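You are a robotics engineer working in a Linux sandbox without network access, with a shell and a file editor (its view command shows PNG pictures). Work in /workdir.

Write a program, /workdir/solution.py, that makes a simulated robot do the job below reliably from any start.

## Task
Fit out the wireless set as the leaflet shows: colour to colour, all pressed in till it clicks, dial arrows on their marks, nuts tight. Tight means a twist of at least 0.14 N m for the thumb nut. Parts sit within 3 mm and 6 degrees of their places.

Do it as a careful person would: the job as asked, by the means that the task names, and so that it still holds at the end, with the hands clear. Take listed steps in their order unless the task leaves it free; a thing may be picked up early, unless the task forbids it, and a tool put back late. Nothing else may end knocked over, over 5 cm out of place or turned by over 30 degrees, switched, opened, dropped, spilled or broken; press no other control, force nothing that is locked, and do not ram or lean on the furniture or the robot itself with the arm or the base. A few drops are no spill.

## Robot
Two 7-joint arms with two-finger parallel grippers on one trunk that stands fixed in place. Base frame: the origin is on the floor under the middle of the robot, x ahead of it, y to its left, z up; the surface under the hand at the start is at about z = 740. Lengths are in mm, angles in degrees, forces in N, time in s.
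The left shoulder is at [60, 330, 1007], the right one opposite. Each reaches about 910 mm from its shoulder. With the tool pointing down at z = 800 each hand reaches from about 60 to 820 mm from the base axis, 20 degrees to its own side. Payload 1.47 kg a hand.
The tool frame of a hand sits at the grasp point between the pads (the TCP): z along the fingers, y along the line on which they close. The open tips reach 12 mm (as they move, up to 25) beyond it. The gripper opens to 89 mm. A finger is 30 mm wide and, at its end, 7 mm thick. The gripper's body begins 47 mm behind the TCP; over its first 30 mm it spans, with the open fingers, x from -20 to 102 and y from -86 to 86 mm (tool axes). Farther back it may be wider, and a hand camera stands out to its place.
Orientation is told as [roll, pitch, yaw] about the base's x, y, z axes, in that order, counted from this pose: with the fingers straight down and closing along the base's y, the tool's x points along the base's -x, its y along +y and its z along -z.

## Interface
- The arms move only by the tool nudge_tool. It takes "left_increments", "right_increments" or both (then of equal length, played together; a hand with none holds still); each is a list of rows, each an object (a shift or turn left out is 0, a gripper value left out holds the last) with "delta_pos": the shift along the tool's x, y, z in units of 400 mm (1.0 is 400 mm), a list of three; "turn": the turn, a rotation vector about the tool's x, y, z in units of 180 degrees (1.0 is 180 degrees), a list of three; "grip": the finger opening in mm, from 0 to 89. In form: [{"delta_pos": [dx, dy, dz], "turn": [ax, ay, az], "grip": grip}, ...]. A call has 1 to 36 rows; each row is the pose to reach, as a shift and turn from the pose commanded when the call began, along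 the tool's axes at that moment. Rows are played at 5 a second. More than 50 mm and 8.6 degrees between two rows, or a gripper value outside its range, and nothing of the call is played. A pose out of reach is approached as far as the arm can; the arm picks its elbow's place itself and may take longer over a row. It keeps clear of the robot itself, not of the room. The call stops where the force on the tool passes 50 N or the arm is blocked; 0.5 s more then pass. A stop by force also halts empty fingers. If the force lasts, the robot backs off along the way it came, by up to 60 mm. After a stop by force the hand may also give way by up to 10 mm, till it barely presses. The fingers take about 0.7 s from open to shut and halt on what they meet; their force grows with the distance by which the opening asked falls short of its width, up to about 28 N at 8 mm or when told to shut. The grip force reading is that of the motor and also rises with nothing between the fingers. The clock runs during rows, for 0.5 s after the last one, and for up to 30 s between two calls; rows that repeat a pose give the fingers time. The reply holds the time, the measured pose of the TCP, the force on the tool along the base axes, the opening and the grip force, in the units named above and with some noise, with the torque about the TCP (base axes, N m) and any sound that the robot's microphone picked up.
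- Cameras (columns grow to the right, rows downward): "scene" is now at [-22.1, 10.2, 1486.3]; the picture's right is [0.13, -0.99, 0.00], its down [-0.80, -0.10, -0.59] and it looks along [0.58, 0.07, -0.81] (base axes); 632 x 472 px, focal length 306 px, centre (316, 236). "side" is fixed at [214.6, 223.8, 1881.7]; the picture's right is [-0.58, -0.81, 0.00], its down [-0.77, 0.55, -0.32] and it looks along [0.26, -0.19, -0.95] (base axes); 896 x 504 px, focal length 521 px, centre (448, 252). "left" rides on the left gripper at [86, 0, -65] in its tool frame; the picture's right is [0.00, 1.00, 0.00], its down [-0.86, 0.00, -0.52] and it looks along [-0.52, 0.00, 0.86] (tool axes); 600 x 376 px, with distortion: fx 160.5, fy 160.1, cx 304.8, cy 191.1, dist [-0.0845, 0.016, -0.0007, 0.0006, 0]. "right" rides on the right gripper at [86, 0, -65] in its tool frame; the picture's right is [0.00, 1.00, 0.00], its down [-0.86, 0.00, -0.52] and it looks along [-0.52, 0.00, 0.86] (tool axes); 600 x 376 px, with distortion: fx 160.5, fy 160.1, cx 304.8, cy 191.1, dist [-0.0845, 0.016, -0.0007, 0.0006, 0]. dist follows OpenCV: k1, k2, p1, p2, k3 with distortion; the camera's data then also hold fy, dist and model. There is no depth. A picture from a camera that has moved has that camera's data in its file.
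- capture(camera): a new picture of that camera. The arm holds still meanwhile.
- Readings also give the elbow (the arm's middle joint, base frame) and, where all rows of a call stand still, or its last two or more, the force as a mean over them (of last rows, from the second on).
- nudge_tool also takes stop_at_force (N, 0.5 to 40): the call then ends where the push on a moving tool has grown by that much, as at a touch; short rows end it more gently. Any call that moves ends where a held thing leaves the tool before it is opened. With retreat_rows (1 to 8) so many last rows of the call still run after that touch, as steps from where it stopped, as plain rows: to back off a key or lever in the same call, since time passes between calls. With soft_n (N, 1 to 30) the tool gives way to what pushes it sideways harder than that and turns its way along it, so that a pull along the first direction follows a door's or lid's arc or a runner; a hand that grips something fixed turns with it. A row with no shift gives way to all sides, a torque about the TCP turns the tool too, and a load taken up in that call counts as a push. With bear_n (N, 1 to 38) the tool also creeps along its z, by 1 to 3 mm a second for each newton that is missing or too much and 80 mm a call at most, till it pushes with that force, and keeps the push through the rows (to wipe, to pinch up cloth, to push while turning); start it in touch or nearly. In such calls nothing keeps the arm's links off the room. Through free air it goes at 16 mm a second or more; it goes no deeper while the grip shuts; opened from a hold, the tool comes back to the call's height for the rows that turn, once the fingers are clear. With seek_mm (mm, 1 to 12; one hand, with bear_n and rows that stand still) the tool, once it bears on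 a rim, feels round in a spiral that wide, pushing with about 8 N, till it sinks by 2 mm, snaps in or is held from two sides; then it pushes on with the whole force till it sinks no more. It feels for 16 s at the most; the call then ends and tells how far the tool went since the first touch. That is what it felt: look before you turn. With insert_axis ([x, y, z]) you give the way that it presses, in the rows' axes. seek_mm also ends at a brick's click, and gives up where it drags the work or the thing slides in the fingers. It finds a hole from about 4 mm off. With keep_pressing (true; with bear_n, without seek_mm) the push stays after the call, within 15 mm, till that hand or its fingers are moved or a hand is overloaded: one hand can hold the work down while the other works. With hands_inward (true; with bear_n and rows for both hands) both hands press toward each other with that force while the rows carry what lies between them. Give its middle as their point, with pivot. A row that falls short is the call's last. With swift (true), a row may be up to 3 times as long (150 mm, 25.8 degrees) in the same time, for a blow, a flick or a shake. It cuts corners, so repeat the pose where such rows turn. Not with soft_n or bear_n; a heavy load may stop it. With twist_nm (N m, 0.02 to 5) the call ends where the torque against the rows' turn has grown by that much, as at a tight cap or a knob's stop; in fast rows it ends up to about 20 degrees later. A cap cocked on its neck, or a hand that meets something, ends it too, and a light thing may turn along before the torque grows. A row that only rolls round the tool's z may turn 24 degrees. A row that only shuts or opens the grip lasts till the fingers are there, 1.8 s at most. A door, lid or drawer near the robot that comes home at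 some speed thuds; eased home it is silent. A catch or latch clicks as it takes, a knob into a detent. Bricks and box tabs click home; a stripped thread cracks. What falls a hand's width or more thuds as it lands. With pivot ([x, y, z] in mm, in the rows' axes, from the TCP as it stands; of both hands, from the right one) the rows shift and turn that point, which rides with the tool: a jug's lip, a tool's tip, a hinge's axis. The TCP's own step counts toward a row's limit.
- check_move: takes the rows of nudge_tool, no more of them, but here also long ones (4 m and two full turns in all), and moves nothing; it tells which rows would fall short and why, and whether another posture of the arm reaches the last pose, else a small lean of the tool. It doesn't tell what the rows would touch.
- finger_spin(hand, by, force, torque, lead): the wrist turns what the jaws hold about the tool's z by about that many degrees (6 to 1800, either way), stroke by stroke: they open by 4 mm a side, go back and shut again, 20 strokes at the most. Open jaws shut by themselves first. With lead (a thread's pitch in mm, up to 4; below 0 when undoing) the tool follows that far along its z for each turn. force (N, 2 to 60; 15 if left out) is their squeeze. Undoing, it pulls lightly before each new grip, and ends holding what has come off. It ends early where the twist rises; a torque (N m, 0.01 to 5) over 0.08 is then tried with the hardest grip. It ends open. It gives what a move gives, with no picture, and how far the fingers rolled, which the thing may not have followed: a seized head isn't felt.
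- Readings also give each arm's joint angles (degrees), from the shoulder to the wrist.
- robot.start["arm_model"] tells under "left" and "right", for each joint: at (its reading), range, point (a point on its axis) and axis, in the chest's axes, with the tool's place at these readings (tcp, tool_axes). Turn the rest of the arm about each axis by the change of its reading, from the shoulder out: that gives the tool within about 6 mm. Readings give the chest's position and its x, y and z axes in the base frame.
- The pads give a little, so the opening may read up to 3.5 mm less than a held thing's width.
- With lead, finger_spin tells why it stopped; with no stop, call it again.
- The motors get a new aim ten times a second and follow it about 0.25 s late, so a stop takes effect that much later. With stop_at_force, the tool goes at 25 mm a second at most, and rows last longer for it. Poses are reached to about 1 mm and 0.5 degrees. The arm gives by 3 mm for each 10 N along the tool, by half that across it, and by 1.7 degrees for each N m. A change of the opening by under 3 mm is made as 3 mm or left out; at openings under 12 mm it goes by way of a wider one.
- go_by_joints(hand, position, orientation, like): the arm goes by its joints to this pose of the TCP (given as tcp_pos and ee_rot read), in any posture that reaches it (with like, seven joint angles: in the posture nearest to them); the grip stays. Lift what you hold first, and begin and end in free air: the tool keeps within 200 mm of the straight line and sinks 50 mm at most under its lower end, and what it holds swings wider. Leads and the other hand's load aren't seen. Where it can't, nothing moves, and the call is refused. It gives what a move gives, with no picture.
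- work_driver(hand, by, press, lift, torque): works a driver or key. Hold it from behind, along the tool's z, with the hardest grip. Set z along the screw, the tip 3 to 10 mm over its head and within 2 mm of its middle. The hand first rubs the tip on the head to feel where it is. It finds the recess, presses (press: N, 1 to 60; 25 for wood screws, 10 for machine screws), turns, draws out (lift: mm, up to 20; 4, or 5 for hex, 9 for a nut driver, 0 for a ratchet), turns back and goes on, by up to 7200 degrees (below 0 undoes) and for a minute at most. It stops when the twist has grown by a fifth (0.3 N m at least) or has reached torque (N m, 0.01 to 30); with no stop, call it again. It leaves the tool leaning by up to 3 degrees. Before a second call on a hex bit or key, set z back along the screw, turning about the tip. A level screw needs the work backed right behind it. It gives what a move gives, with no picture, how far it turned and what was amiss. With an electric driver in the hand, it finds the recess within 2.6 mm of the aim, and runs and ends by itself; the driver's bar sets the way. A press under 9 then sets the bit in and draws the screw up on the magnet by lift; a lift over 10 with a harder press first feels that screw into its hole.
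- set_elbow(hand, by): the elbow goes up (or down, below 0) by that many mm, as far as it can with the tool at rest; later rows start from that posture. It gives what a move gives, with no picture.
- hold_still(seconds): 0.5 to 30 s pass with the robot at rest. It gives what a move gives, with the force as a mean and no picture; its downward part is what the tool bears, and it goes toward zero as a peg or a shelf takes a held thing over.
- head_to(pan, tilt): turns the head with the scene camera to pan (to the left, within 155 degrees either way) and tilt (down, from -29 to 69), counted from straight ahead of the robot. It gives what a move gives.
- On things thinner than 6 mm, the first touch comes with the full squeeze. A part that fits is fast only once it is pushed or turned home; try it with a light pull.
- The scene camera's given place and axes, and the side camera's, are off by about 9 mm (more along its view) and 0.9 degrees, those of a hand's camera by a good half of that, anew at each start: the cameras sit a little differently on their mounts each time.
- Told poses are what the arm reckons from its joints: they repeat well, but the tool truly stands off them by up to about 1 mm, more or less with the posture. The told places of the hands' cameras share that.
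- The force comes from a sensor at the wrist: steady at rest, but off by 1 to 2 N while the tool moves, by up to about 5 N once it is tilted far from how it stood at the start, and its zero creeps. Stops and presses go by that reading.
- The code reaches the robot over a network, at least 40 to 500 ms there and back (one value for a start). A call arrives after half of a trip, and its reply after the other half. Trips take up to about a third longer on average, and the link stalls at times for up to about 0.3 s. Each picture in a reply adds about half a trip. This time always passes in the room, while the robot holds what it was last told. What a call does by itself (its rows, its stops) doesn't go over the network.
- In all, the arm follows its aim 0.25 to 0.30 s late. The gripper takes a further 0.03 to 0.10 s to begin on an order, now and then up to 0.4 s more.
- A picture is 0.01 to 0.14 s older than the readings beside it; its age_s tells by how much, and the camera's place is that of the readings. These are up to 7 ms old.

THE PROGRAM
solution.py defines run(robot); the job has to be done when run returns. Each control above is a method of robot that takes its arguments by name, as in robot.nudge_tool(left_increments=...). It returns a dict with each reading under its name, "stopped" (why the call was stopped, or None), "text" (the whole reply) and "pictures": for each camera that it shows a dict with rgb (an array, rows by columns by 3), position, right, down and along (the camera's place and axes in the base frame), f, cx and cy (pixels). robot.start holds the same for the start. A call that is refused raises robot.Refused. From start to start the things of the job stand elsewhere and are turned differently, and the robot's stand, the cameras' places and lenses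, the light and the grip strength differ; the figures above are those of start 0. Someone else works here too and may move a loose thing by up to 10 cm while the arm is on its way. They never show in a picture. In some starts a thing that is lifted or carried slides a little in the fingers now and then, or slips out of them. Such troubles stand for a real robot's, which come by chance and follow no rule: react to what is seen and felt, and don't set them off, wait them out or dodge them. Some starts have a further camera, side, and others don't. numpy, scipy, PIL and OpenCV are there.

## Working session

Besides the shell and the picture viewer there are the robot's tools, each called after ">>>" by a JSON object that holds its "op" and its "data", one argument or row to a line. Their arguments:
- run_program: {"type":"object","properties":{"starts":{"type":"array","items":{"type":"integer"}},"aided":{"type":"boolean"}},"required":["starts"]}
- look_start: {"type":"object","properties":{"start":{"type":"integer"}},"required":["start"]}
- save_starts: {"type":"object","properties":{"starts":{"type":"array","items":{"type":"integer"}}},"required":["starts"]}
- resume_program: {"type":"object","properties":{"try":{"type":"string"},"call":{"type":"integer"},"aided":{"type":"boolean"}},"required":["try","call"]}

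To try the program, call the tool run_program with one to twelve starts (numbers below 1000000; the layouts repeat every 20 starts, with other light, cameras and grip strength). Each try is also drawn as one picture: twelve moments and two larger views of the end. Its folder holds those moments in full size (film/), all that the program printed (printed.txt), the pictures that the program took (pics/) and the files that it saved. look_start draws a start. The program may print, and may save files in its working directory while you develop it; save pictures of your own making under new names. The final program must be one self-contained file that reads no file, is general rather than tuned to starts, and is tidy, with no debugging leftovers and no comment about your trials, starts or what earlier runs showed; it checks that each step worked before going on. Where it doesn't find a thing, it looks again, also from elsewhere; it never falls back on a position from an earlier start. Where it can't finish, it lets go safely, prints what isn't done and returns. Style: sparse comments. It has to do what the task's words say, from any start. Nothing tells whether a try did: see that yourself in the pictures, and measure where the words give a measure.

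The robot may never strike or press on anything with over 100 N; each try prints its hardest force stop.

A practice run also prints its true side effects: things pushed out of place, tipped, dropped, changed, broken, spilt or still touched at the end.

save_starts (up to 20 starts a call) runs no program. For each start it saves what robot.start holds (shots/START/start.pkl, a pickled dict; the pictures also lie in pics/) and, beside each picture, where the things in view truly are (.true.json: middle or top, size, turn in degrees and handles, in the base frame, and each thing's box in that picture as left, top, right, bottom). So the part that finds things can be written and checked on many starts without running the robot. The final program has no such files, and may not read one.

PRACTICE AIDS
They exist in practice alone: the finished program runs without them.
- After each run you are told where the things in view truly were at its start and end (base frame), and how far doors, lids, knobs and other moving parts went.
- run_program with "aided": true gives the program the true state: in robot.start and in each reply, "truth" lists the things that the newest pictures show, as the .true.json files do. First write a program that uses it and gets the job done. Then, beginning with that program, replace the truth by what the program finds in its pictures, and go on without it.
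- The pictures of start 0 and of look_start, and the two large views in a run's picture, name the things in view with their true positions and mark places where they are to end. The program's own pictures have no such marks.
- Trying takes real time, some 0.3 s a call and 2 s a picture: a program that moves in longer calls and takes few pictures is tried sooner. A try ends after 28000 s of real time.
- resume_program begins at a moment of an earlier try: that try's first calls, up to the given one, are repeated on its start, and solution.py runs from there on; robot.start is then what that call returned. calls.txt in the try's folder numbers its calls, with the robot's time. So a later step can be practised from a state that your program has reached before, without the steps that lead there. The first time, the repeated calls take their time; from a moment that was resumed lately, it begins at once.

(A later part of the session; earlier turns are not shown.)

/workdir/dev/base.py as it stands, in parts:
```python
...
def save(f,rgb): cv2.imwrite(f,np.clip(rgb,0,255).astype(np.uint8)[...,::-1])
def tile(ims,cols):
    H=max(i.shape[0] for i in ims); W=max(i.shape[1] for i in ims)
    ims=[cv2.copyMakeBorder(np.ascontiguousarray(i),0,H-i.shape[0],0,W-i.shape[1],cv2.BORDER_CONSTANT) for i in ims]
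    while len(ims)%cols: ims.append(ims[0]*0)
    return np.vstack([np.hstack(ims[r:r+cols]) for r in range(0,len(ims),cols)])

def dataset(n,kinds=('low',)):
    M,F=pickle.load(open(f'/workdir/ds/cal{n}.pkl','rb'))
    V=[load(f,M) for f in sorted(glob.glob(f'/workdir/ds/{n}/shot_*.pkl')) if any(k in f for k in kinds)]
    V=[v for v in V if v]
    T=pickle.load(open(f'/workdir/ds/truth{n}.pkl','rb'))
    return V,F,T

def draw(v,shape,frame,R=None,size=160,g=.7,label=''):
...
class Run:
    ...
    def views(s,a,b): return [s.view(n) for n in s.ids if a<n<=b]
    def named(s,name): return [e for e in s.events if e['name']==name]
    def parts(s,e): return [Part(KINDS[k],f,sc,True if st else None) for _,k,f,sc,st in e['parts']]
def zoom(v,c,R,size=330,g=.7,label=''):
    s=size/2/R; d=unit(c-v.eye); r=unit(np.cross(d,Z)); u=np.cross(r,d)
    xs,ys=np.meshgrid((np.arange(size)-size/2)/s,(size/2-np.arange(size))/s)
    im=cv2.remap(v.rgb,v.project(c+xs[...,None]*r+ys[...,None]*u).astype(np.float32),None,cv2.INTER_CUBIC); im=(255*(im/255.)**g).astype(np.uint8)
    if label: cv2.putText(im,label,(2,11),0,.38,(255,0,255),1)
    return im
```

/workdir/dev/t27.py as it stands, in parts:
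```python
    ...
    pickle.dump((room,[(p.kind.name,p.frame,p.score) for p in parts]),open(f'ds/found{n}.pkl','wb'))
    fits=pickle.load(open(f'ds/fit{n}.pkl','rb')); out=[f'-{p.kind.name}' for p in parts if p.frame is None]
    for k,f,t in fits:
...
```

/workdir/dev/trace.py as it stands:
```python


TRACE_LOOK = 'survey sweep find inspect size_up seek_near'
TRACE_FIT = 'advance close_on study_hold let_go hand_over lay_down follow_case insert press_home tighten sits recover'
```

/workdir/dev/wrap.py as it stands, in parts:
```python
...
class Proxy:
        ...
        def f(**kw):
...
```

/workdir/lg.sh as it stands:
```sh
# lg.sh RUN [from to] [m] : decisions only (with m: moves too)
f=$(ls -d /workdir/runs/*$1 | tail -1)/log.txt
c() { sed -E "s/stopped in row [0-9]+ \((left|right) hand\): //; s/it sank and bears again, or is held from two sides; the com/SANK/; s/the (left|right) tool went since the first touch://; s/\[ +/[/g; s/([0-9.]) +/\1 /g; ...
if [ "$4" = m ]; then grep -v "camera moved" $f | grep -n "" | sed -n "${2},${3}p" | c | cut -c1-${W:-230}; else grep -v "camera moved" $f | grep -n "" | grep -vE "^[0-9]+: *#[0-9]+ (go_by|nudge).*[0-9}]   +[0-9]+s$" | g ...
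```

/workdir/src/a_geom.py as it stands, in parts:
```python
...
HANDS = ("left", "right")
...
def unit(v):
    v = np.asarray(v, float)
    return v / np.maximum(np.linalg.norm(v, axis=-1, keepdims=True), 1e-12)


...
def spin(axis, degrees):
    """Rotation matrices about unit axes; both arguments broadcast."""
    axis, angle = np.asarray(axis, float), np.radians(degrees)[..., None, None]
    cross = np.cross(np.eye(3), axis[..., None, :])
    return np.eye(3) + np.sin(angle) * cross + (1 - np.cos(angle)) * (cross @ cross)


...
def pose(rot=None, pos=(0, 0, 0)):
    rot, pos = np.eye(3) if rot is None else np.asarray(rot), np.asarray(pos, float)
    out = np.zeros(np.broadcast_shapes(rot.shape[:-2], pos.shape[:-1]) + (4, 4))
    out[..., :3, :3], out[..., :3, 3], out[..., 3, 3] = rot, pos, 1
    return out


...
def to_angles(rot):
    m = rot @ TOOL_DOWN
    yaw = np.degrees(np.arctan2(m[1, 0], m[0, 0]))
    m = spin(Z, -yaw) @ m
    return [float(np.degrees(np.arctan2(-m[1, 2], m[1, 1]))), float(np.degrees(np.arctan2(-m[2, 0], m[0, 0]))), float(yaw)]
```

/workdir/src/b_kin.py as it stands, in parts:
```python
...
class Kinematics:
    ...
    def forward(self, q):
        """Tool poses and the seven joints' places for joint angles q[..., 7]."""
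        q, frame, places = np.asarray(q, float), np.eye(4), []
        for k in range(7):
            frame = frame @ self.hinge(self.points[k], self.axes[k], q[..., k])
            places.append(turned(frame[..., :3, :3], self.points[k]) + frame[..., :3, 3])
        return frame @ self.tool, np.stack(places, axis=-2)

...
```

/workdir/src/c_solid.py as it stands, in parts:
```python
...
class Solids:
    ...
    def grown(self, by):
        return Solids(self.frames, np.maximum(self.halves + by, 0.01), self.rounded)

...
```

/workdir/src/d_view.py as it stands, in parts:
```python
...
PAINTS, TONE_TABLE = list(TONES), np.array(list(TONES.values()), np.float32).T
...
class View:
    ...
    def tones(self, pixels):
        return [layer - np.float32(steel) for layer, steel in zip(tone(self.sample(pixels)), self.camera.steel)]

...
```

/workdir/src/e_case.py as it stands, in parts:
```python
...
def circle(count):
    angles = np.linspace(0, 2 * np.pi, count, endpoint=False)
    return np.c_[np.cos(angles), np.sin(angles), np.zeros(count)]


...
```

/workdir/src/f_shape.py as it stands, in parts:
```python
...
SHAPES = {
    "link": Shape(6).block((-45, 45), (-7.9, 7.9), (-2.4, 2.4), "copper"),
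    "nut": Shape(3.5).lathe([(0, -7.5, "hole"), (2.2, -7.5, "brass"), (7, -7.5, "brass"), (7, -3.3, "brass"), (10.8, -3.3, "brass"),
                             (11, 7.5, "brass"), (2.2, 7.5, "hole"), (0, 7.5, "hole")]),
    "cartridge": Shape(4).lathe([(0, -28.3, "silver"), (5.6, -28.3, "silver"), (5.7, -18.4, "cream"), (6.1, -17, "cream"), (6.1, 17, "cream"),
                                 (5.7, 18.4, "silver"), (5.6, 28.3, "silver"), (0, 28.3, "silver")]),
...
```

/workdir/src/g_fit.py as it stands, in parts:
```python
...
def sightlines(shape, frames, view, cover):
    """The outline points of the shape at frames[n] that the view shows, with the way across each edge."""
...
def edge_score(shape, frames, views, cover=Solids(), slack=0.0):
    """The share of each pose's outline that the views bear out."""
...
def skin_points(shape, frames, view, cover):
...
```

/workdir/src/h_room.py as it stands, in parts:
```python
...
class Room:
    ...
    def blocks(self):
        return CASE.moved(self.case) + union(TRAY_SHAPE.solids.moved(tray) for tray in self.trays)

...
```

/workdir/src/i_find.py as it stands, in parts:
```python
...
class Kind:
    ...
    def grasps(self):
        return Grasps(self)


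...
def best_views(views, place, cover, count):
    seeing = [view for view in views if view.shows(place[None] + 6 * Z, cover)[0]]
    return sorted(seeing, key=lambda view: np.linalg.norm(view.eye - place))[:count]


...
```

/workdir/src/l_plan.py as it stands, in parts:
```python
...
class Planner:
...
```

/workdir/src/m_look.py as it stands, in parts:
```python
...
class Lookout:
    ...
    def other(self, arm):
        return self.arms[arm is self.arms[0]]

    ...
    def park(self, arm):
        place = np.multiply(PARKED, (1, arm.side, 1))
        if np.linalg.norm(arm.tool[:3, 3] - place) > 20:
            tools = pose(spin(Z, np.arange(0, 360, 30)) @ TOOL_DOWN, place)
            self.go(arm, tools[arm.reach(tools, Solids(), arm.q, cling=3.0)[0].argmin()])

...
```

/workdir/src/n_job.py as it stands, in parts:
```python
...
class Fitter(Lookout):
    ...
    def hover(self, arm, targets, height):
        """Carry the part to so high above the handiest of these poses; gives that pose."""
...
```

View /tmp/a.png

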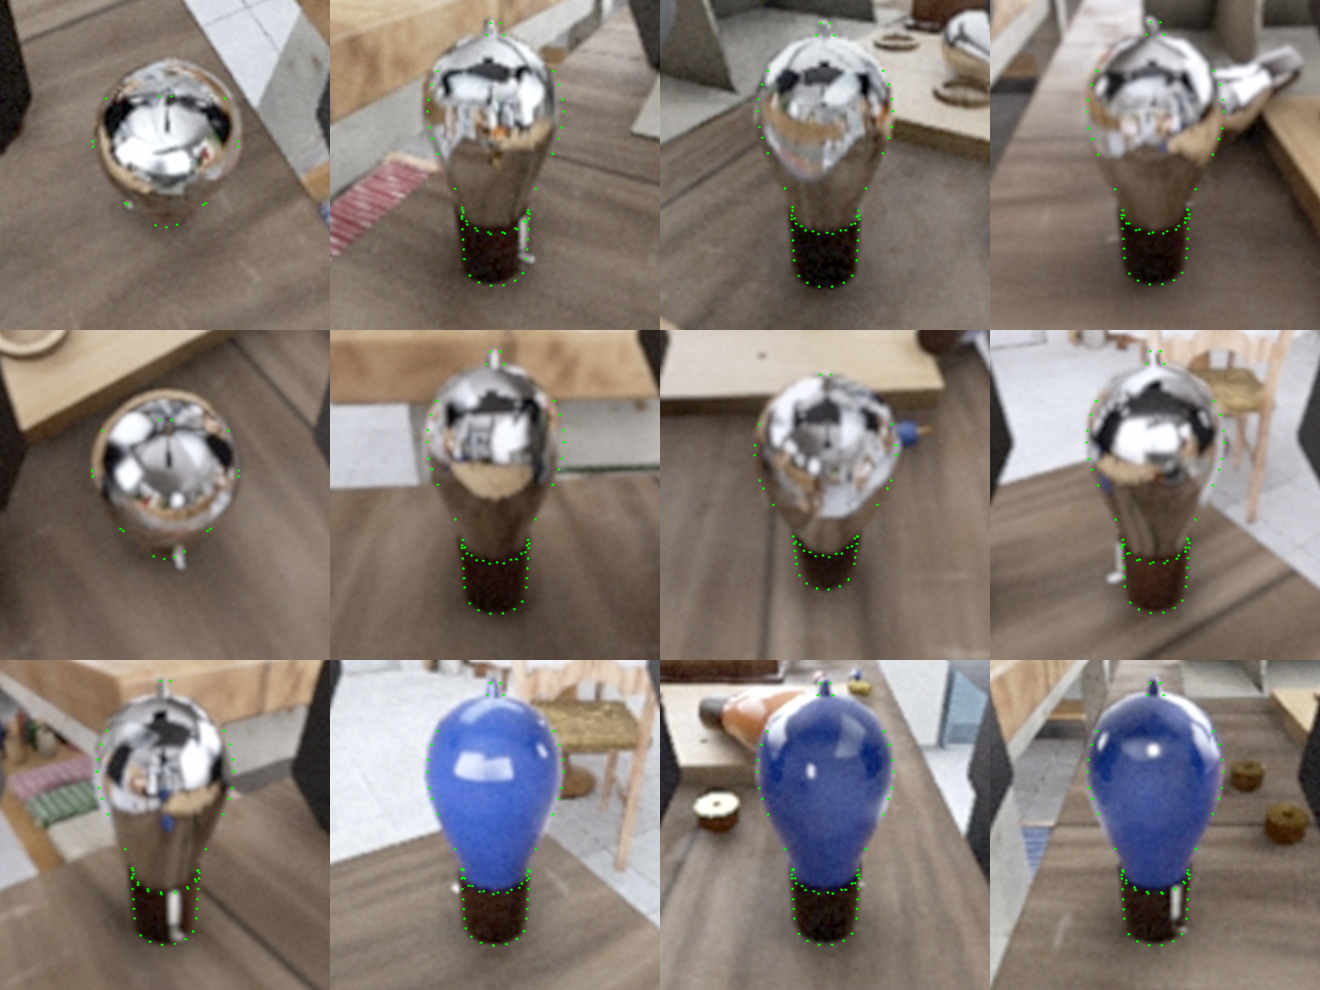

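```bash
cd /workdir && cat > dev/t49.py <<'E'
exec(open('dev/base.py').read())
for name in sys.argv[1:]:
    R=Run(name); last={}
    for e in sorted((e for e in R.events if e.get('truth')),key=lambda e:e['n1']):
        seen={}
        for t in e['truth']:
            if 'centre' not in t: continue
            seen.setdefault(t['name'],[]).append(np.array(t['centre']))
        for k,L in seen.items():
            for c in L:
                old=last.setdefault(k,[])
                if old and min(np.linalg.norm(c-o) for o in old)>3 and c[2]<795 and len(old)>=len(L): print(name,e['name'],e['n1'],k,c,'was',old[-2:])
                if not old or min(np.linalg.norm(c-o) for o in old)>3: old.append(c)
E
python dev/t49.py 201 203 205 208 209 215 216 | cut -c1-170 | head -30; W=170 bash lg.sh 216 | sed -n 2,40p
```

```text
201 study_hold 143 thumb nut [374. 624. 762.] was [array([570., 607., 747.]), array([481., 353., 750.])]
201 recover 147 thumb nut [373. 624. 747.] was [array([481., 353., 750.]), array([374., 624., 762.])]
201 size_up 197 thumb nut [384. 692. 747.] was [array([374., 624., 762.]), array([373., 624., 747.])]
208 seek_near 747 copper link [ 421. -284.  766.] was [array([ 402., -291.,  766.])]
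208 seek_near 747 resistor cartridge [ 487. -336.  766.] was [array([ 466., -345.,  766.])]
208 seek_near 747 tuning dial [ 497. -225.  767.] was [array([ 478., -233.,  767.]), array([ 580., -443.,  751.])]
208 seek_near 747 green coil [ 661. -276.  792.] was [array([ 642., -287.,  792.])]
208 seek_near 747 red coil [ 661. -336.  789.] was [array([ 643., -349.,  788.])]
208 seek_near 747 cream coil [ 660. -215.  784.] was [array([ 641., -225.,  784.])]
208 size_up 757 red coil [ 664. -338.  788.] was [array([ 643., -349.,  788.]), array([ 661., -336.,  789.])]
216 close_on 82 tuning dial [ 623. -254.  767.] was [array([ 583., -322.,  767.]), array([ 700., -391.,  751.])]
40:> advance seat cartridge
41: > inspect <cartridge [525.3 -320.7 766.1] z[-4 100 0] x-177 s=0.62 | T-off [-1.3 -0.3 -0.1] yaw=-88.0 tilt=4>
47:  < size_up True <cartridge [524.9 -321.8 767.6] z[4 -100 1] x-66 s=0.57 | T-off [-0.9 0.8 -1.6] yaw=-88.0 tilt=4>
50: < route move 1.0 [grip right w12 [-15.9 0. -0. ] z[100 0 0] x-2] -> [600.1 55.3 831. ] z[-1 100 0] x-180 SEAT
56: < close_on  <cartridge [524.9 -321.8 767.6] z[4 -100 1] x-66 s=0.57 | T-off [0.1 0.8 -1.6] yaw=-88.0 tilt=4>
64:  < study_hold v88 right <cartridge [600.1 54.5 855.9] z[-1 100 0] x150 s=0.57 | T-off [-0.1 0.5 -0.9] yaw=90.0 tilt=4>
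66:  < follow_case [595.6 79.9 0. ] z[0 0 100] x-90
68:  #90 nudge r t=146 [599.1 55.3 848. ] [-1. 3. 89.] F [0.3 0.4 0.1] g 11.6 {bear_n: 30, seek_mm: 3} SANK [ [-1.1, -0.7, -3.2]] 22s
69: < insert False right <cartridge [599.3 53.7 831.8] z[2 100 -5] x-79 s=0.57 | T-off [-0.3 0.3 -0.8] yaw=89.0 tilt=8>
80: < press_home False <cartridge [599.3 53.7 831.8] z[2 100 -5] x-79 s=0.57 | T-off [-0.3 0.3 -0.8] yaw=88.0 tilt=11>
85: < sits True <cartridge [599.9 54.3 832.3] z[-3 -100 2] x-90 s=0.68 | T-off [-0.9 -0.3 -1.3] yaw=88.0 tilt=11>
87:> advance seat knob
88: > inspect <knob [422.6 -113.7 751.3] z[0 0 100] x0 s=0.77 | T-off [-0.6 0.7 -0.3] yaw=68.0 tilt=0>
99:  < size_up True <knob [422.7 -113.5 752.2] z[4 -11 99] x0 s=0.72 | T-off [-0.7 0.5 -1.2] yaw=68.0 tilt=0>
102: < route move 0.4 [grip left w24 [0. -0. 18.5] z[0 0 -100] x169] -> [519.7 124.8 832.5] z[0 0 100] x57 SEAT
111: < close_on  <knob [422.7 -113.5 752.2] z[4 -11 99] x0 s=0.72 | T-off [-0.7 1.5 -0.2] yaw=68.0 tilt=2>
119:  < study_hold v128 left <knob [519.9 124.1 857. ] z[2 2 100] x57 s=0.72 | T-off [0.1 -1.1 -1. ] yaw=125.0 tilt=5>
121:  < follow_case [595.2 81.7 0. ] z[0 0 100] x-90
123:  #130 nudge l t=228 [519.7 126.2 850.4] [-1. -1. 45.] F [-0.4 -0.3 0.9] g 24.0 {bear_n: 30, seek_mm: 3} SANKm [ [0.4, 1.0, -2.2], heard: snap] 25s
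124: < insert True left <knob [520.3 126.1 831.6] z[-1 3 100] x57 s=0.72 | T-off [-0.3 -1.1 0.4] yaw=127.0 tilt=0>
133: < sits True <knob [519.9 125.4 831.9] z[1 0 100] x-90 s=0.76 | T-off [0.1 -0.4 0.1] yaw=127.0 tilt=0>
136:END 11:39:18 rss 514 t 241.6
```

```bash
cd /workdir && cat > dev/t50.py <<'E'
exec(open('dev/base.py').read())
R=Run('209'); ims=[]
for e in R.named('study_hold'):
    a=e['args'][0]; b=e['after'][0]; kind=a[5][1]
    t=min((t for t in e['truth'] if kind in t['name']),key=lambda t:np.linalg.norm(t['centre']-a[5][2][:3,3]))
    print(kind,a[1],e['n1'],'true-prior in tool',a[2][:3,:3].T@(t['centre']-a[5][2][:3,3]),'after',a[2][:3,:3].T@(t['centre']-b[5][2][:3,3]),'gravity',-a[2][2,:3])
    v=R.views(e['n0'],e['n1'])[0]; ims.append(draw(v,SHAPES[kind],a[5][2],40,300,label=f'{kind} {e["n1"]}'))
save('/tmp/a.png',tile(ims,4))
E
python dev/t50.py
```

```text
red plug left 85 true-prior in tool [ 0.21 -0.38  0.38] after [-0.26 -0.31 -0.29] gravity [-0.02  0.    1.  ]
red plug left 87 true-prior in tool [-1.09 -0.74 -0.88] after [-0.68 -0.79 -0.45] gravity [-0.41  0.01  0.91]
red plug right 99 true-prior in tool [-0.5   0.43  0.89] after [-0.54  0.43  0.79] gravity [-0.5  -0.    0.87]
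yellow plug left 126 true-prior in tool [-0.92  1.18  0.36] after [-0.52  1.2   0.47] gravity [-0.02  0.    1.  ]
yellow plug left 129 true-prior in tool [-0.23 -0.74  1.03] after [-4.89 -0.79  3.73] gravity [-0.89  0.22  0.39]
yellow plug right 142 true-prior in tool [-1.94  1.29  5.04] after [-1.94  1.29  5.04] gravity [-0. -0.  1.]
yellow plug right 146 true-prior in tool [-2.03  1.04  3.73] after [-2.03  1.04  3.73] gravity [-0.  0.  1.]
```

View /tmp/a.png

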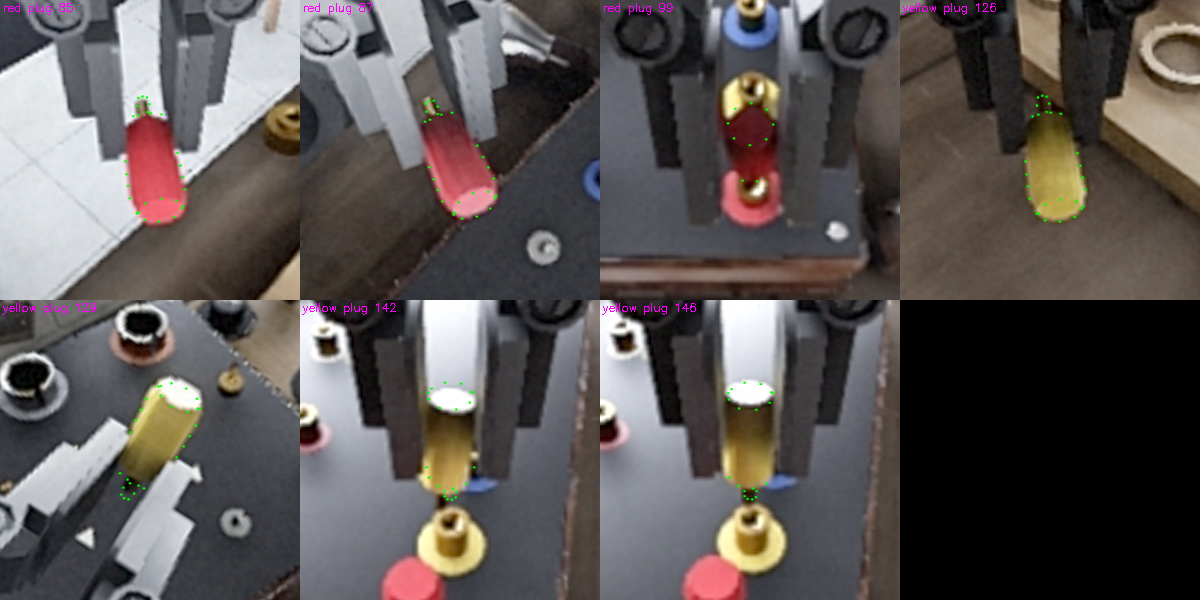

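```bash
cd /workdir
W=200 bash lg.sh 201 | sed -n 2,62p
```

```text
39:> advance seat link
40: > inspect <link [389.2 -199.7 766.4] z[0 0 100] x90 s=0.76 | T-off [0.8 -0.3 -0.4] yaw=-90.0 tilt=0>
47:  < size_up True <link [388.9 -200.1 766.4] z[0 0 100] x-91 s=0.60 | T-off [1.1 0.1 -0.4] yaw=-90.0 tilt=0>
50: < route move 0.3 [grip right w16 [-0. -0. 17.5] z[0 0 -100] x-180] -> [548.9 4.5 829.5] z[0 0 100] x90 SEAT
56: < close_on  <link [388.9 -200.1 766.4] z[0 0 100] x-91 s=0.60 | T-off [0.1 0.1 0.6] yaw=-91.0 tilt=0>
58: #84 nudge r t=137 [388.8 -200.4 799.6] [0. -0. -91.] F [0.5 0.1 -0.2] g 0.0 the held thing left the tool; the commanded pose is now the  1s
59:! advance TROUBLE the link slipped out
61: > seek_near <link None s=0.60 > [388.8 -200.5 782.1]
71: < seek_near  <link [387.5 -200.1 766.4] z[0 0 100] x89 s=0.79 | T-off [1.5 0.1 -0.4] yaw=-91.0 tilt=0>
73:> advance seat link
74: > inspect <link [387.5 -200.1 766.4] z[0 0 100] x89 s=0.79 | T-off [1.5 0.1 -0.4] yaw=-91.0 tilt=0>
79:  < size_up True <link [388.2 -200.4 766.4] z[0 0 100] x89 s=0.59 | T-off [0.8 0.4 -0.4] yaw=-91.0 tilt=0>
82: < route move 0.3 [grip right w16 [-0. 0. 17.5] z[0 0 -100] x-0] -> [548.9 4.5 829.5] z[0 0 100] x-90 SEAT
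89: < close_on  <link [388.2 -200.4 766.4] z[0 0 100] x89 s=0.59 | T-off [-0.2 0.4 0.6] yaw=-91.0 tilt=0>
96:  < study_hold v112 right <link [548.9 0.6 858.4] z[0 2 100] x89 s=0.59 | T-off [0.1 3.4 0.6] yaw=-91.0 tilt=0>
98:  < follow_case [545.4 130.1 0. ] z[0 0 100] x-90
100:  #114 nudge r t=189 [549.6 5.5 846.9] [0. 0. -90.] F [0.1 0.1 0.2] g 16.1 {bear_n: 10, seek_mm: 3} SANK [ [-1.0, -2.3, -17.7]] 8s
101: < insert False right <link [549.7 2.1 828.8] z[-1 2 100] x90 s=0.59 | T-off [0.3 3.9 1.2] yaw=-90.0 tilt=0>
111: < sits False <link [549.3 5. 832.5] z[0 3 100] x-90 s=0.58 | T-off [0.7 1. -3.5] yaw=-90.0 tilt=0>
113:> advance seat nut
114: > inspect <nut [570.5 606.5 747.5] z[0 0 100] x0 s=0.68 | T-off [-0.5 0.5 -0.5] yaw=147.0 tilt=0>
121:  < size_up True <nut [569.5 607.1 747.5] z[0 0 100] x-0 s=0.62 | T-off [0.5 -0.1 -0.5] yaw=147.0 tilt=0>
124: < route move 2.1 [grip left w22 [0. -0. 19.4] z[0 0 -100] x68] -> [549.1 39.5 839.5] z[0 0 100] x-158 SEAT
131: < close_on  <nut [569.5 607.1 747.5] z[0 0 100] x-0 s=0.62 | T-off [0.5 -0.1 0.5] yaw=147.0 tilt=0>
136:  REFUSED go_by_joints it found no way there; nothing moved
137: ! insert TROUBLE go_by_joints was refused: it found no way there; nothing moved
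138:! advance TROUBLE go_by_joints was refused: it found no way there; nothing moved
140: > lay_down left <nut [637.9 335.7 1109.2] z[-39 5 92] x14 s=0.62 | T-off [0.1 0.3 -0.2] yaw=159.0 tilt=23> arr(288, 4, 4)
144:  < study_hold v143 left <nut [374.4 624. 762.2] z[0 0 100] x15 s=0.62 | T-off [-0.4 0. -0.2] yaw=163.0 tilt=0>
146:  #145 nudge l t=243 [373.2 624.3 767.6] [0. 0. -97.] F [0.1 0.3 0.4] g 21.6 {saf: 3} the force on the tool changed by as much as was asked; the c  3s
151: < lay_down  left
153:> advance seat nut
154: > inspect <nut [479.1 357.3 751.5] z[17 98 0] x170 s=0.44 | T-off [1.9 -4.3 -1.5] yaw=107.0 tilt=46>
162:  < size_up False <nut [479.1 357.3 751.5] z[17 98 0] x170 s=0.29 | T-off [1.9 -4.3 -1.5] yaw=107.0 tilt=46>
163:  > seek_near <nut None s=0.29 > [479.1 357.3 751.5]
172:  < seek_near 
173: ! inspect TROUBLE the nut was not where it had been seen
174:! advance TROUBLE the nut was not where it had been seen
177:> advance seat nut
178: > inspect <nut [373.5 624.6 747.5] z[0 0 100] x15 s=0.62 | T-off [-0.5 -0.6 -0.5] yaw=163.0 tilt=0>
185:  < size_up True <nut [373.2 623.9 747.5] z[0 0 100] x-0 s=0.71 | T-off [-0.2 0.1 -0.5] yaw=163.0 tilt=0>
188: < route move 1.9 [grip left w22 [-0. -0. 19.4] z[0 0 -100] x-4] -> [549.1 39.5 839.5] z[0 0 100] x-86 SEAT
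194: < close_on  <nut [373.2 623.9 747.5] z[0 0 100] x-0 s=0.71 | T-off [-0.2 0.1 0.5] yaw=162.0 tilt=0>
198:  REFUSED go_by_joints it found no way there; nothing moved
199: ! insert TROUBLE go_by_joints was refused: it found no way there; nothing moved
200:! advance TROUBLE go_by_joints was refused: it found no way there; nothing moved
202: > lay_down left <nut [373.3 623.7 804.5] z[0 0 100] x-0 s=0.71 | T-off [-0.3 -0.7 -0.5] yaw=159.0 tilt=0> arr(288, 4, 4)
206:  < study_hold v185 left <nut [373.3 624.6 762.8] z[-1 0 100] x-0 s=0.71 | T-off [-0.3 -0.6 -0.8] yaw=159.0 tilt=0>
208:  #187 nudge l t=310 [373.5 625.1 767.6] [0. -0. 176.] F [0.4 0.1 0.1] g 21.1 {saf: 3} the force on the tool changed by as much as was asked; the c  2s
213: < lay_down  left
215:> advance seat nut
216: > inspect <nut [373.5 624.6 747.5] z[0 0 100] x0 s=0.71 | T-off [-0.5 0.4 -0.5] yaw=159.0 tilt=0>
223:  < size_up False <nut [373.5 624.6 747.5] z[0 0 100] x0 s=0.27 | T-off [10.5 67.4 -0.5] yaw=155.0 tilt=0>
224:  > seek_near <nut None s=0.27 > [373.5 624.6 747.5]
232:  < seek_near  <nut [384.6 692.1 747.5] z[0 0 100] x0 s=0.79 | T-off [-0.6 -0.1 -0.5] yaw=155.0 tilt=0>
233: ! inspect TROUBLE the nut was not where it had been seen
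234:! advance TROUBLE the nut was not where it had been seen
237:> advance seat nut
238: > inspect <nut [384.6 692.1 747.5] z[0 0 100] x0 s=0.79 | T-off [-0.6 -0.1 -0.5] yaw=155.0 tilt=0>
245:  < size_up True <nut [384.5 691.9 747.5] z[0 0 100] x-122 s=0.78 | T-off [-0.5 0.1 -0.5] yaw=155.0 tilt=0>
248: < route move 1.9 [grip left w22 [0. 0. 19.4] z[0 0 -100] x-121] -> [549.1 39.5 839.5] z[0 0 100] x30 SEAT
```

```bash
cd /workdir && cat dev/fake.py; W=150 bash lg.sh 201 132 137 m; grep -h -B1 REFUSED runs/009*/log.txt | cut -c1-140; sed -n 1,3p runs/009_start201/calls.txt | cut -c1-400; grep -n -i "refus" runs/009_start201/calls.txt | cut -c1-420
```

```text
# kinematic dry run with perception stubbed: python dev/fake.py N
exec(open('/workdir/dev/base.py').read())
n=int(sys.argv[1]); os.makedirs(f'/tmp/fake{n}',exist_ok=True); os.chdir(f'/tmp/fake{n}')
exec(open('/workdir/dev/trace.py').read()); SUBSETS=None; exec(compile(open('/workdir/dev/wrap.py').read(),'/workdir/dev/wrap.py','exec'))
ROOM,FOUND=pickle.load(open(f'/workdir/ds/found{n}.pkl','rb'))
class Fake:
    class Refused(Exception): pass
    def __init__(s):
        s.start=pickle.load(open(f'/workdir/shots/{n}/start.pkl','rb')); s.st={k:v for k,v in s.start.items() if k.startswith(HANDS)}; s.t=0
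        s.K={h:Kinematics(s.start['arm_model'][h],pose(np.array(s.start['chest axes']).T,s.start['chest position'])) for h in HANDS}
        s.T={h:pose(from_angles(s.st[h+'_ee_rot']),s.st[h+'_tcp_pos']) for h in HANDS}
    def put(s,h,T,q=None):
        q0=np.array(s.st[h+'_joint angles']) if q is None else np.array(q); _,Q,_=s.K[h].postures(T[None],.5)
        d=np.abs(Q-q0).max(1) if len(Q) else [999]
        if np.min(d)>30: log('FAKE UNREACHED',fr(T),np.min(d)); return False
        s.T[h]=T; s.st[h+'_joint angles']=Q[d.argmin()].tolist(); s.st[h+'_tcp_pos']=T[:3,3].tolist(); s.st[h+'_ee_rot']=to_angles(T[:3,:3]); return True
    def reply(s,text='',stopped=None): return dict(s.st,time=s.t,text=text,stopped=stopped)
    def nudge_tool(s,**kw):
        for h in HANDS:
            rows=kw.get(h+'_increments')
            if not rows: continue
            assert len(rows)<=36,len(rows); T0=s.T[h]; s.t+=len(rows)*.2+.5
            for r in rows:
                if not s.put(h,T0@twist(np.r_[np.array(r.get('delta_pos',[0,0,0]))*400,np.array(r.get('turn',[0,0,0]))*180])): break
                if 'grip' in r: s.st[h+'_grip_width']=r['grip'] if r['grip']>0 else WANT[0]
            if 'bear_n' in kw:
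                s.t+=14; s.put(h,shifted(s.T[h],-WANT[1]*Z)); return s.reply('heard: snap' if WANT[2] else '')
        return s.reply()
    def go_by_joints(s,hand,position,orientation,like):
        s.t+=np.abs(np.array(like)-s.st[hand+'_joint angles']).max()/55+1.2; s.put(hand,pose(from_angles(orientation),position),like); return s.reply()
    def finger_spin(s,hand,**k): s.t+=140; s.put(hand,shifted(s.T[hand],-4*Z)); return s.reply('','torque')
    def capture(s,camera):
        C=s.T[camera]@CAMERA; return dict(pictures={camera:dict(s.start['pictures'][camera],position=C[:3,3],right=C[:3,0],down=C[:3,1],along=C[:3,2])})
WANT=[0,0,0]
_c=Fitter.close_on
def close_on(self,part,grip): WANT[0]=grip.width-1; return _c(self,part,grip)
Fitter.close_on=close_on
_i=Fitter.insert
def insert(self,arm,seat,target): WANT[1]=seat.entry+3; WANT[2]=seat.kind.name not in('nut','knob'); return _i(self,arm,seat,target)
Fitter.insert=insert
spot_case=lambda v:(ROOM.case,.4); find_trays=lambda v,c:ROOM.trays; balance=lambda *a:None
calibrate=lambda v,c,*a:(c,np.ones(50,bool))
def measure(self,v): self.near,self.right,self.left,self.far,self.extras=ROOM.near,ROOM.right,ROOM.left,ROOM.far,ROOM.extras
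def measure_back(self,v,c): self.back=union(leaning_wall(f[0,3]-h[0]+3,f[1,3]-h[1]+3,f[1,3]+h[1]-3) for f,h in zip(ROOM.back.frames,ROOM.back.halves))
Room.measure,Room.measure_back=measure,measure_back
def find_parts(parts,*a):
    for p in parts:
        for i,(k,f,s) in enumerate(FOUND):
            if k==p.kind.name: p.frame,p.score=f,s; del FOUND[i]; break
_refine=refine
def refine(shape,frames,views,*a): _refine(shape,frames,views,*a); return frames
match=lambda k,f,*a:np.full(len(f),.6); polish=lambda k,f,*a:(f[0],.6); fit_at=lambda k,p,pl,*a:(pose(),0); best_spin=lambda k,f,*a:(f,.6)
run(Fake())
132: #137 nudge l t=230 [569.6 607.2 779.4] [0. -0. -112.] F [0.3 -0.1 -0.4] g 21.6 2s
133: #138 nudge l t=232 [569.4 607. 823.5] [-0. -0. -112.] F [0.2 0.1 -0.5] g 21.6 2s
134: > insert left <nut [569.3 607. 804.1] z[0 0 100] x-0 s=0.62 | T-off [-0.3 0. -0.1] yaw=147.0 tilt=0> seat nut [549.1 39.5 839.5] z[0 0 100] x-158
135:  #139 go_by l t=234 [630.3 336.6 1127. ] [23. 1. -100.] F [0.1 0.2 0.1] g 21.6 3s
136:  REFUSED go_by_joints it found no way there; nothing moved
137: ! insert TROUBLE go_by_joints was refused: it found no way there; nothing moved
  #139 go_by l t=234 [ 630.3  336.6 1127. ] [  23.    1. -100.] F [0.1 0.2 0.1] g 21.6    3s
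  REFUSED go_by_joints it found no way there; nothing moved
--
 > insert left <nut [373.3 623.7 804.5] z[  0   0 100] x-0 s=0.71 | T-off [-0.3 -0.7 -0.5] yaw=159.0 tilt=0> seat nut [549.1  39.5 839.5] z[
  REFUSED go_by_joints it found no way there; nothing moved
--
  #154 go_by l t=251 [491.3  91.8 938.8] [ 0. 37. 81.] F [1.  0.4 0.4] g 42.9    2s
  REFUSED go_by_joints it found no way there; nothing moved
--
   camera moved since 1.0
   REFUSED go_by_joints it found no way there; nothing moved
--
   #103 go_by r t=137 [ 429.6 -179.3 1079.5] [  0.   0. 135.] F [-0.8 -0.1  0.2] g 88.8    5s
   REFUSED go_by_joints it found no way there; nothing moved
--
  #966 go_by r t=1315 [ 472.2  139.7 1062.8] [  5. -28.   3.] F [-0.6 -0.4 -0.2] g 88.7    2s
  REFUSED go_by_joints it found no way there; nothing moved
  REFUSED go_by_joints it found no way there; nothing moved
  REFUSED go_by_joints it found no way there; nothing moved
  #970 go_by r t=1319 [ 476.2    1.2 1172.1] [  5. -28.   3.] F [-0.6 -0.5 -0.2] g 88.7    2s
  REFUSED go_by_joints it found no way there; nothing moved
  REFUSED go_by_joints it found no way there; nothing moved
  REFUSED go_by_joints it found no way there; nothing moved
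  > seek_near <cream coil None s=0.32 > [125.2 269.7 781.5]
   REFUSED go_by_joints it found no way there; nothing moved
   REFUSED go_by_joints it found no way there; nothing moved
   REFUSED go_by_joints it found no way there; nothing moved
   REFUSED go_by_joints it found no way there; nothing moved
   REFUSED go_by_joints it found no way there; nothing moved
   REFUSED go_by_joints it found no way there; nothing moved
   REFUSED go_by_joints it found no way there; nothing moved
1 2.4 s go_by_joints
2 2.7 s capture
3 4.5 s go_by_joints
```

```bash
cd /workdir && cat > dev/t51.py <<'E'
exec(open('dev/base.py').read())
class Stub:
    class Refused(Exception): pass
    def __init__(s,R): s.start=R.start
    def go_by_joints(s,hand,position,orientation,like):
        a=J.arms[HANDS.index(hand)]; q=np.array(like); T,P=a.kin.forward(np.linspace(a.q,q,11)); p=T[:,:3,3]
        print('  goto',np.round(position),np.round(orientation),'\n    q0',a.q.round(),'\n    q1',q.round(),'bulge',np.linalg.norm(p-np.linspace(p[0],p[-1],11),axis=1).max().round(),'sink',(p[[0,-1],2].min()-p[:,2].min()).round(),'fk err',np.linalg.norm(p[-1]-position).round(1))
        return {f'{hand}_joint angles':like,f'{hand}_tcp_pos':position,f'{hand}_ee_rot':orientation,'text':'','stopped':None}
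for name,ev,k in (('201','insert',1),('201','insert',2),('204','lay_down',1)):
    R=Run(name); e=R.named(ev)[k]; print(name,ev,e.get('trouble'))
    J=Fitter(Stub(R)); J.room=R.room; J.parts=R.parts(e); J.planner=Planner(J.room,J.arms,J.parts)
    _,hand,tool,w,hold,load,q=e['args'][0]; a=J.arms[HANDS.index(hand)]; o=J.other(a)
    a.state.update({f'{hand}_joint angles':q,f'{hand}_tcp_pos':tool[:3,3],f'{hand}_ee_rot':to_angles(tool[:3,:3]),f'{hand}_grip_width':w})
    J.park(o); a.load=[p for p in J.parts if p.frame is not None and np.allclose(p.frame,load[2])][0]; a.hold=hold; a.nudge=lambda *a,**k:0
    if ev=='insert': J.hover(a,e['args'][2]@a.load.kind.grasps.copies,24)
    else: J.hover(a,e['args'][1],15)
print(a.kin.low,a.kin.high)
E
python dev/t51.py
```

```text
201 insert go_by_joints was refused: it found no way there; nothing moved
  goto [ 330. -440. 1130.] [ -0.  -0. -60.] 
    q0 [  83.  -20.  -51.  120.  -16.   74. -141.] 
    q1 [  40.  -48.  -34.  119.  -26.  103. -110.] bulge 33.0 sink 0.0 fk err 0.0
  goto [ 630.  337. 1127.] [ 23.   1. -99.] 
    q0 [ 123.  -36. -146.   99.  -24.   53.   54.] 
    q1 [ 98.  -2. -98.  98.   2.  58.  78.] bulge 64.0 sink 0.0 fk err 0.0
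  goto [549.  40. 898.] [  0.   0. -90.] 
    q0 [ 98.  -2. -98.  98.   2.  58.  78.] 
    q1 [ 72.  32. -51.  98.  28.  63. 102.] bulge 71.0 sink 0.0 fk err 0.0
201 insert go_by_joints was refused: it found no way there; nothing moved
  goto [ 330. -440. 1130.] [ -0.  -0. -60.] 
    q0 [  83.  -20.  -51.  120.  -16.   74. -141.] 
    q1 [  40.  -48.  -34.  119.  -26.  103. -110.] bulge 33.0 sink 0.0 fk err 0.0
  goto [571. 420. 976.] [-12.   1. 136.] 
    q0 [  72.  -14. -116.  136.  -19.   40.  -34.] 
    q1 [ 70.   8. -80. 117.   2.  51. -54.] bulge 48.0 sink 0.0 fk err 0.0
  goto [549.  40. 898.] [-0. -0. 90.] 
    q0 [ 70.   8. -80. 117.   2.  51. -54.] 
    q1 [ 68.  30. -45.  98.  24.  62. -75.] bulge 47.0 sink 0.0 fk err 0.0
204 lay_down go_by_joints was refused: it found no way there; nothing moved
  goto [ 330. -440. 1130.] [ -0.  -0. -30.] 
    q0 [  79.  -34.  -45.  119.  -23.   86. -139.] 
    q1 [  40.  -48.  -34.  119.  -26.  103. -140.] bulge 23.0 sink 0.0 fk err 0.0
  goto [491.  92. 939.] [ 0. 37. 81.] 
    q0 [-91.  38.  93. 155.  -2.  31. -93.] 
    q1 [-65.  37.  89. 126.  -1.  45. -78.] bulge 13.0 sink 0.0 fk err 0.0
  goto [422. 662. 846.] [  0. -45.  60.] 
    q0 [-65.  37.  89. 126.  -1.  45. -78.] 
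    q1 [-148.  -29.  108.  154.  -13.  -25. -134.] bulge 128.0 sink 0.0 fk err 0.1
[-175. -116. -175.   -3. -175.  -95. -175.] [175. 118. 175. 181. 175. 178. 175.]
```

```bash
cd /workdir && cat > dev/t52.py <<'E'
exec(open('dev/base.py').read())
for name,k in (('201',0),('201',1),('204',2)):
    R=Run(name); e=R.named('lay_down')[k]; print(name,e['args'][0][6],e['args'][0][2][:3,3])
E
python dev/t52.py; ls runs/009_start201 | head; grep -h -A4 "REFUSED" runs/009_start204/log.txt runs/009_start205/log.txt | cut -c1-130;  grep -h -B4 "REFUSED" runs/009_start204/log.txt runs/009_start205/log.txt | cut -c1-130 | tail -12
```

```text
201 [ 93.4  -2.7 -93.7  98.6   0.5  58.2  79.1] [ 630.3  336.6 1127. ]
201 [  72.2  -13.6 -115.5  135.8  -19.1   39.8  -33.6] [373.3 623.7 823.9]
204 [-64.9  37.8  88.7 125.5  -2.3  45.  -76.8] [491.3  91.8 938.8]
calls.txt
events.pkl
film
film.png
log.txt
pics
printed.txt
solution.py
  REFUSED go_by_joints it found no way there; nothing moved
 ! lay_down TROUBLE go_by_joints was refused: it found no way there; nothing moved
! advance TROUBLE go_by_joints was refused: it found no way there; nothing moved
> recover
 > lay_down left <blue valve [487.2  65.7 924.9] z[15 98 14] x86 s=0.56 > arr(240, 4, 4)
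--
   REFUSED go_by_joints it found no way there; nothing moved
   #212 go_by r t=338 [609.2  79.5 990.8] [ -0. -54.  60.] F [ 1.8  0.8 -0.4] g 88.9    5s
   #213 go_by r t=339 [644.6 128.3 940.8] [  0. -54.  60.] F [ 1.3  1.  -0.5] g 88.9    2s
   camera moved since 1.0
   #215 go_by r t=342 [ 329.2 -440.3 1131. ] [-0. -0. 30.] F [0.3 0.7 1.5] g 88.9    4s
--
   REFUSED go_by_joints it found no way there; nothing moved
   #105 go_by r t=139 [501.2  91.  998.1] [-0.  1. 90.] F [-0.3 -0.2  0.3] g 88.8    3s
   #107 go_by r t=143 [ 330.5 -439.5 1130. ] [-0.  0. 90.] F [-0.4 -0.1 -0.2] g 88.8    5s
  < study_hold v102 left <blue plug [501.3 119.3 952.7] z[-22 -86  47] x-142 s=0.72 | T-off [ 0.7  0.7 -0.7] yaw=56.0 tilt=63> cpu
  > close_on <blue plug [501.3 119.3 952.7] z[-22 -86  47] x-142 s=0.72 | T-off [ 0.7  0.7 -0.7] yaw=56.0 tilt=63> grip right w14 
--
  #208 go_by l t=333 [672.9 176.  939.6] [  -0.   -0. -123.] F [ 1.4  0.1 -0.2] g 42.9    2s
  #209 nudge l t=334 [672.5 176.7 925.3] [  -0.   -0. -123.] F [0.5 0.1 0.2] g 42.9    2s
  > study_hold left <blue valve [672.4 176.6 895.8] z[  0   0 100] x-180 s=0.55 > False
   camera moved since 1.0
   REFUSED go_by_joints it found no way there; nothing moved
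--
  #101 go_by l t=133 [514.  138.5 963.3] [ -20.  -27. -104.] F [-0.2  0.3 -0.3] g 13.2    3s
  > study_hold left <blue plug [501.4 118.3 952.4] z[-22 -86  46] x-142 s=0.72 | T-off [ 0.6  0.7 -0.4] yaw=56.0 tilt=63>
   camera moved since 1.3
   #103 go_by r t=137 [ 429.6 -179.3 1079.5] [  0.   0. 135.] F [-0.8 -0.1  0.2] g 88.8    5s
   REFUSED go_by_joints it found no way there; nothing moved
```

```bash
cd /workdir && W=200 bash lg.sh 201 262 | head -12; cat > dev/t53.py <<'E'
exec(open('dev/base.py').read())
R=Run('201'); ims=[]
for k in (3,2,4):
    e=R.named('inspect')[k]; f=e['args'][0][2]; V=R.views(e['n0'],e['n1'])[:3]
    t=min((t for t in R.named('size_up')[k]['truth'] if 'nut' in t['name']),key=lambda t:np.linalg.norm(t['centre']-f[:3,3])); print(t['centre'],t['tilt'])
    for v in V: ims.append(zoom(v,np.array(t['centre']),24,220,.7))
    for v in V: ims.append(draw(v,SHAPES['nut'],f,24,220))
save('/tmp/a.png',tile(ims,6))
E
python dev/t53.py
```

```text
265:  < study_hold v226 left <nut [548.8 39.2 862.8] z[0 -1 100] x-150 s=0.78 | T-off [0.2 0.8 0.2] yaw=128.0 tilt=1>
267:  < follow_case [545.8 129.4 0. ] z[0 0 100] x-90
269:  #231 nudge l t=398 [550.2 40. 862.5] [-0. -1. -92.] F [-0.9 0.6 1.1] g 22.0 {bear_n: 10, seek_mm: 3} SANKm [ [0.0, 0.2, -1.5]] 24s
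270: < insert False left <nut [550.2 39.4 842.9] z[0 1 100] x-151 s=0.78 | T-off [-0.2 0.6 1.1] yaw=129.0 tilt=0>
275: > tighten <nut [550.2 39.4 842.9] z[0 1 100] x-151 s=0.78 | T-off [-0.2 0.6 1.1] yaw=129.0 tilt=0>
279:  #237 finge l t=468 [550.3 40.3 861.5] [0. -1. -35.] F [0.1 0. 0.4] g 31.9 {by: 1800}  [fingers rolled: 1190.0, strokes: 7] 101s
280:  #238 finge l t=543 [550. 40.7 857.9] [-1. 0. 122.] F [-0.1 0. 0.2] g 32.3 {by: 1800} the twist at the wrist rose to the torque asked for [fingers rolled: 978.0, strokes: 8] 120s
282: < tighten True <nut [550.2 39.4 842.9] z[0 1 100] x-151 s=0.78 | T-off [-0.2 0.6 -3.9] yaw=114.0 tilt=0>
287: < sits True <nut [550. 39.6 839.7] z[1 0 100] x-90 s=0.69 | T-off [0. 0.4 -0.7] yaw=114.0 tilt=0>
290:END 11:46:14 rss 563 t 554.0
[481.0, 353.0, 750.0] 46
[570.0, 607.0, 747.0] 0
[373.0, 624.0, 747.0] 0
```

View /tmp/a.png

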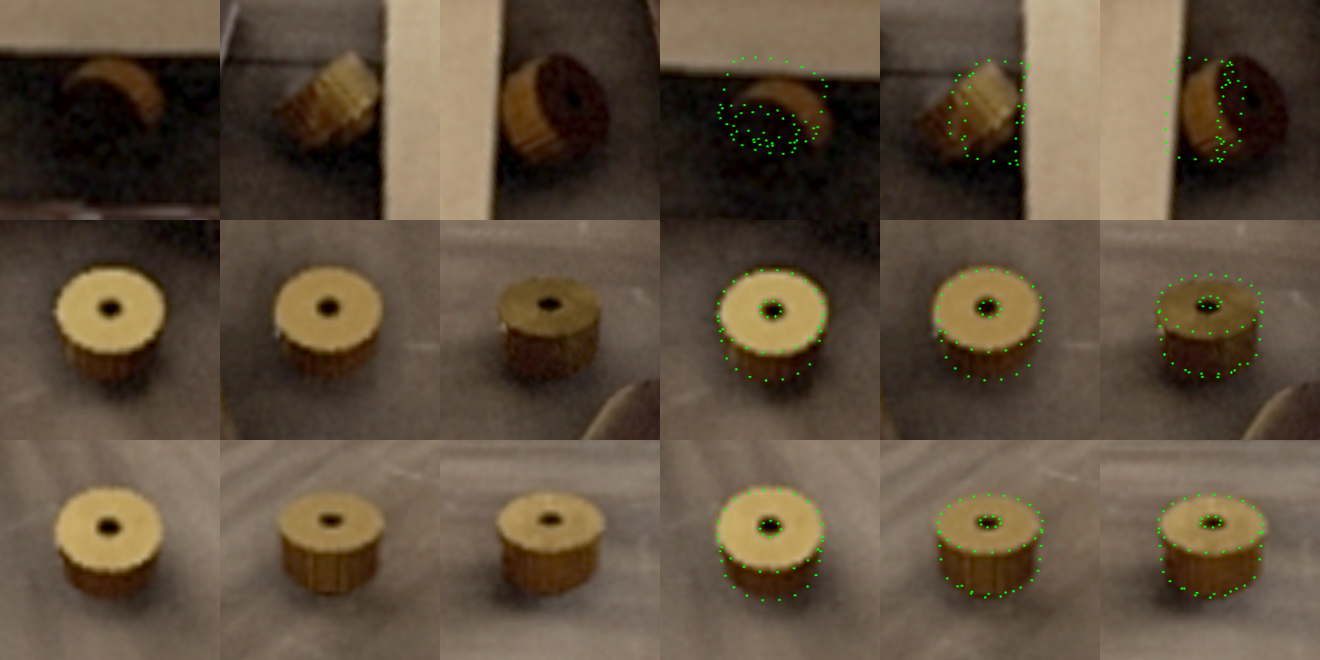

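```bash
cd /workdir && cat > dev/t46.py <<'E'
exec(open('dev/base.py').read())
kinds,paint=sys.argv[1].split(','),sys.argv[2]
rows=[];bg=[]
def add(kind,f,V,cover):
    for v in best_views(V,f[:3,3],cover,4):
        _,px,pa,w=skin_points(SHAPES[kind],f[None],v,cover); px=px[pa==PAINTS.index(paint)]
        if len(px)<4: continue
        t=np.array(v.tones(px)).T
        _,_,_,p,st,i,o=sightlines(SHAPES[kind],f[None],v,cover); p=(p+unit(st)*3)[(o==0)]
        if len(p)<4: continue
        rows.append(t[::max(1,len(t)//10)]); t=np.array(v.tones(p)).T; bg.append(t[::max(1,len(t)//10)])
for n in range(20):
    V,F,T=dataset(n); room,found=pickle.load(open(f'ds/found{n}.pkl','rb')); cover=room.blocks().grown(-1)
    for k,f,t in pickle.load(open(f'ds/fit{n}.pkl','rb')):
        if k in kinds: add(k,f,V,cover)
n0=len(rows)
R=Run('201'); e=R.named('inspect')[3]; V=R.views(e['n0'],e['n1'])[:3]; cover=R.room.blocks().grown(-1)
F=pose(spin(Z,np.arange(0,360,10))@spin(Y,46),[481,353,750.5]); f=F[edge_score(SHAPES['nut'],F,V,cover,1).argmax()]; f=pose(spin(Z,107-90)@spin(Y,46),[481,353,750.5]) if 0 else f
print(f[:3,2]); F=pose(spin(Z,-80)@spin(Y,46),[481,353,750.5]); add('nut',F,V,cover)
save('/tmp/b.png',tile([draw(v,SHAPES['nut'],F,24,200) for v in V],3))
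im=np.full((500,1240,3),255,np.uint8)
def plot(P,col,r=1):
    for l,a,b in P:
        h,s=np.degrees(np.arctan2(b,a)),np.hypot(a,b)
        cv2.circle(im,(int(500+h*4),int(490-s*400)),r,col,-1); cv2.circle(im,(int(700+s*450),int(100-l*150)),r,col,-1)
plot(np.concatenate(bg[:n0]),(200,120,0)); plot(np.concatenate(rows[:n0]),(0,0,255)); plot(np.concatenate(bg[n0:]),(255,0,0),3); plot(np.concatenate(rows[n0:]),(0,160,0),3)
for h in range(-100,21,20): cv2.line(im,(500+h*4,0),(500+h*4,500),(180,180,180)); cv2.putText(im,str(h),(500+h*4,12),0,.4,(0,0,0))
for s in (.2,.4,.6,.8,1): cv2.line(im,(0,int(490-s*400)),(620,int(490-s*400)),(180,180,180)); cv2.line(im,(int(700+s*450),0),(int(700+s*450),500),(180,180,180))
for l in (0,-1,-2): cv2.line(im,(680,int(100-l*150)),(1240,int(100-l*150)),(180,180,180))
save('/tmp/a.png',tile([im,cv2.imread('/tmp/b.png')[...,::-1]],1)[:700])
E
python dev/t46.py nut brass
```

```text
[-0.71  0.12  0.69]
```

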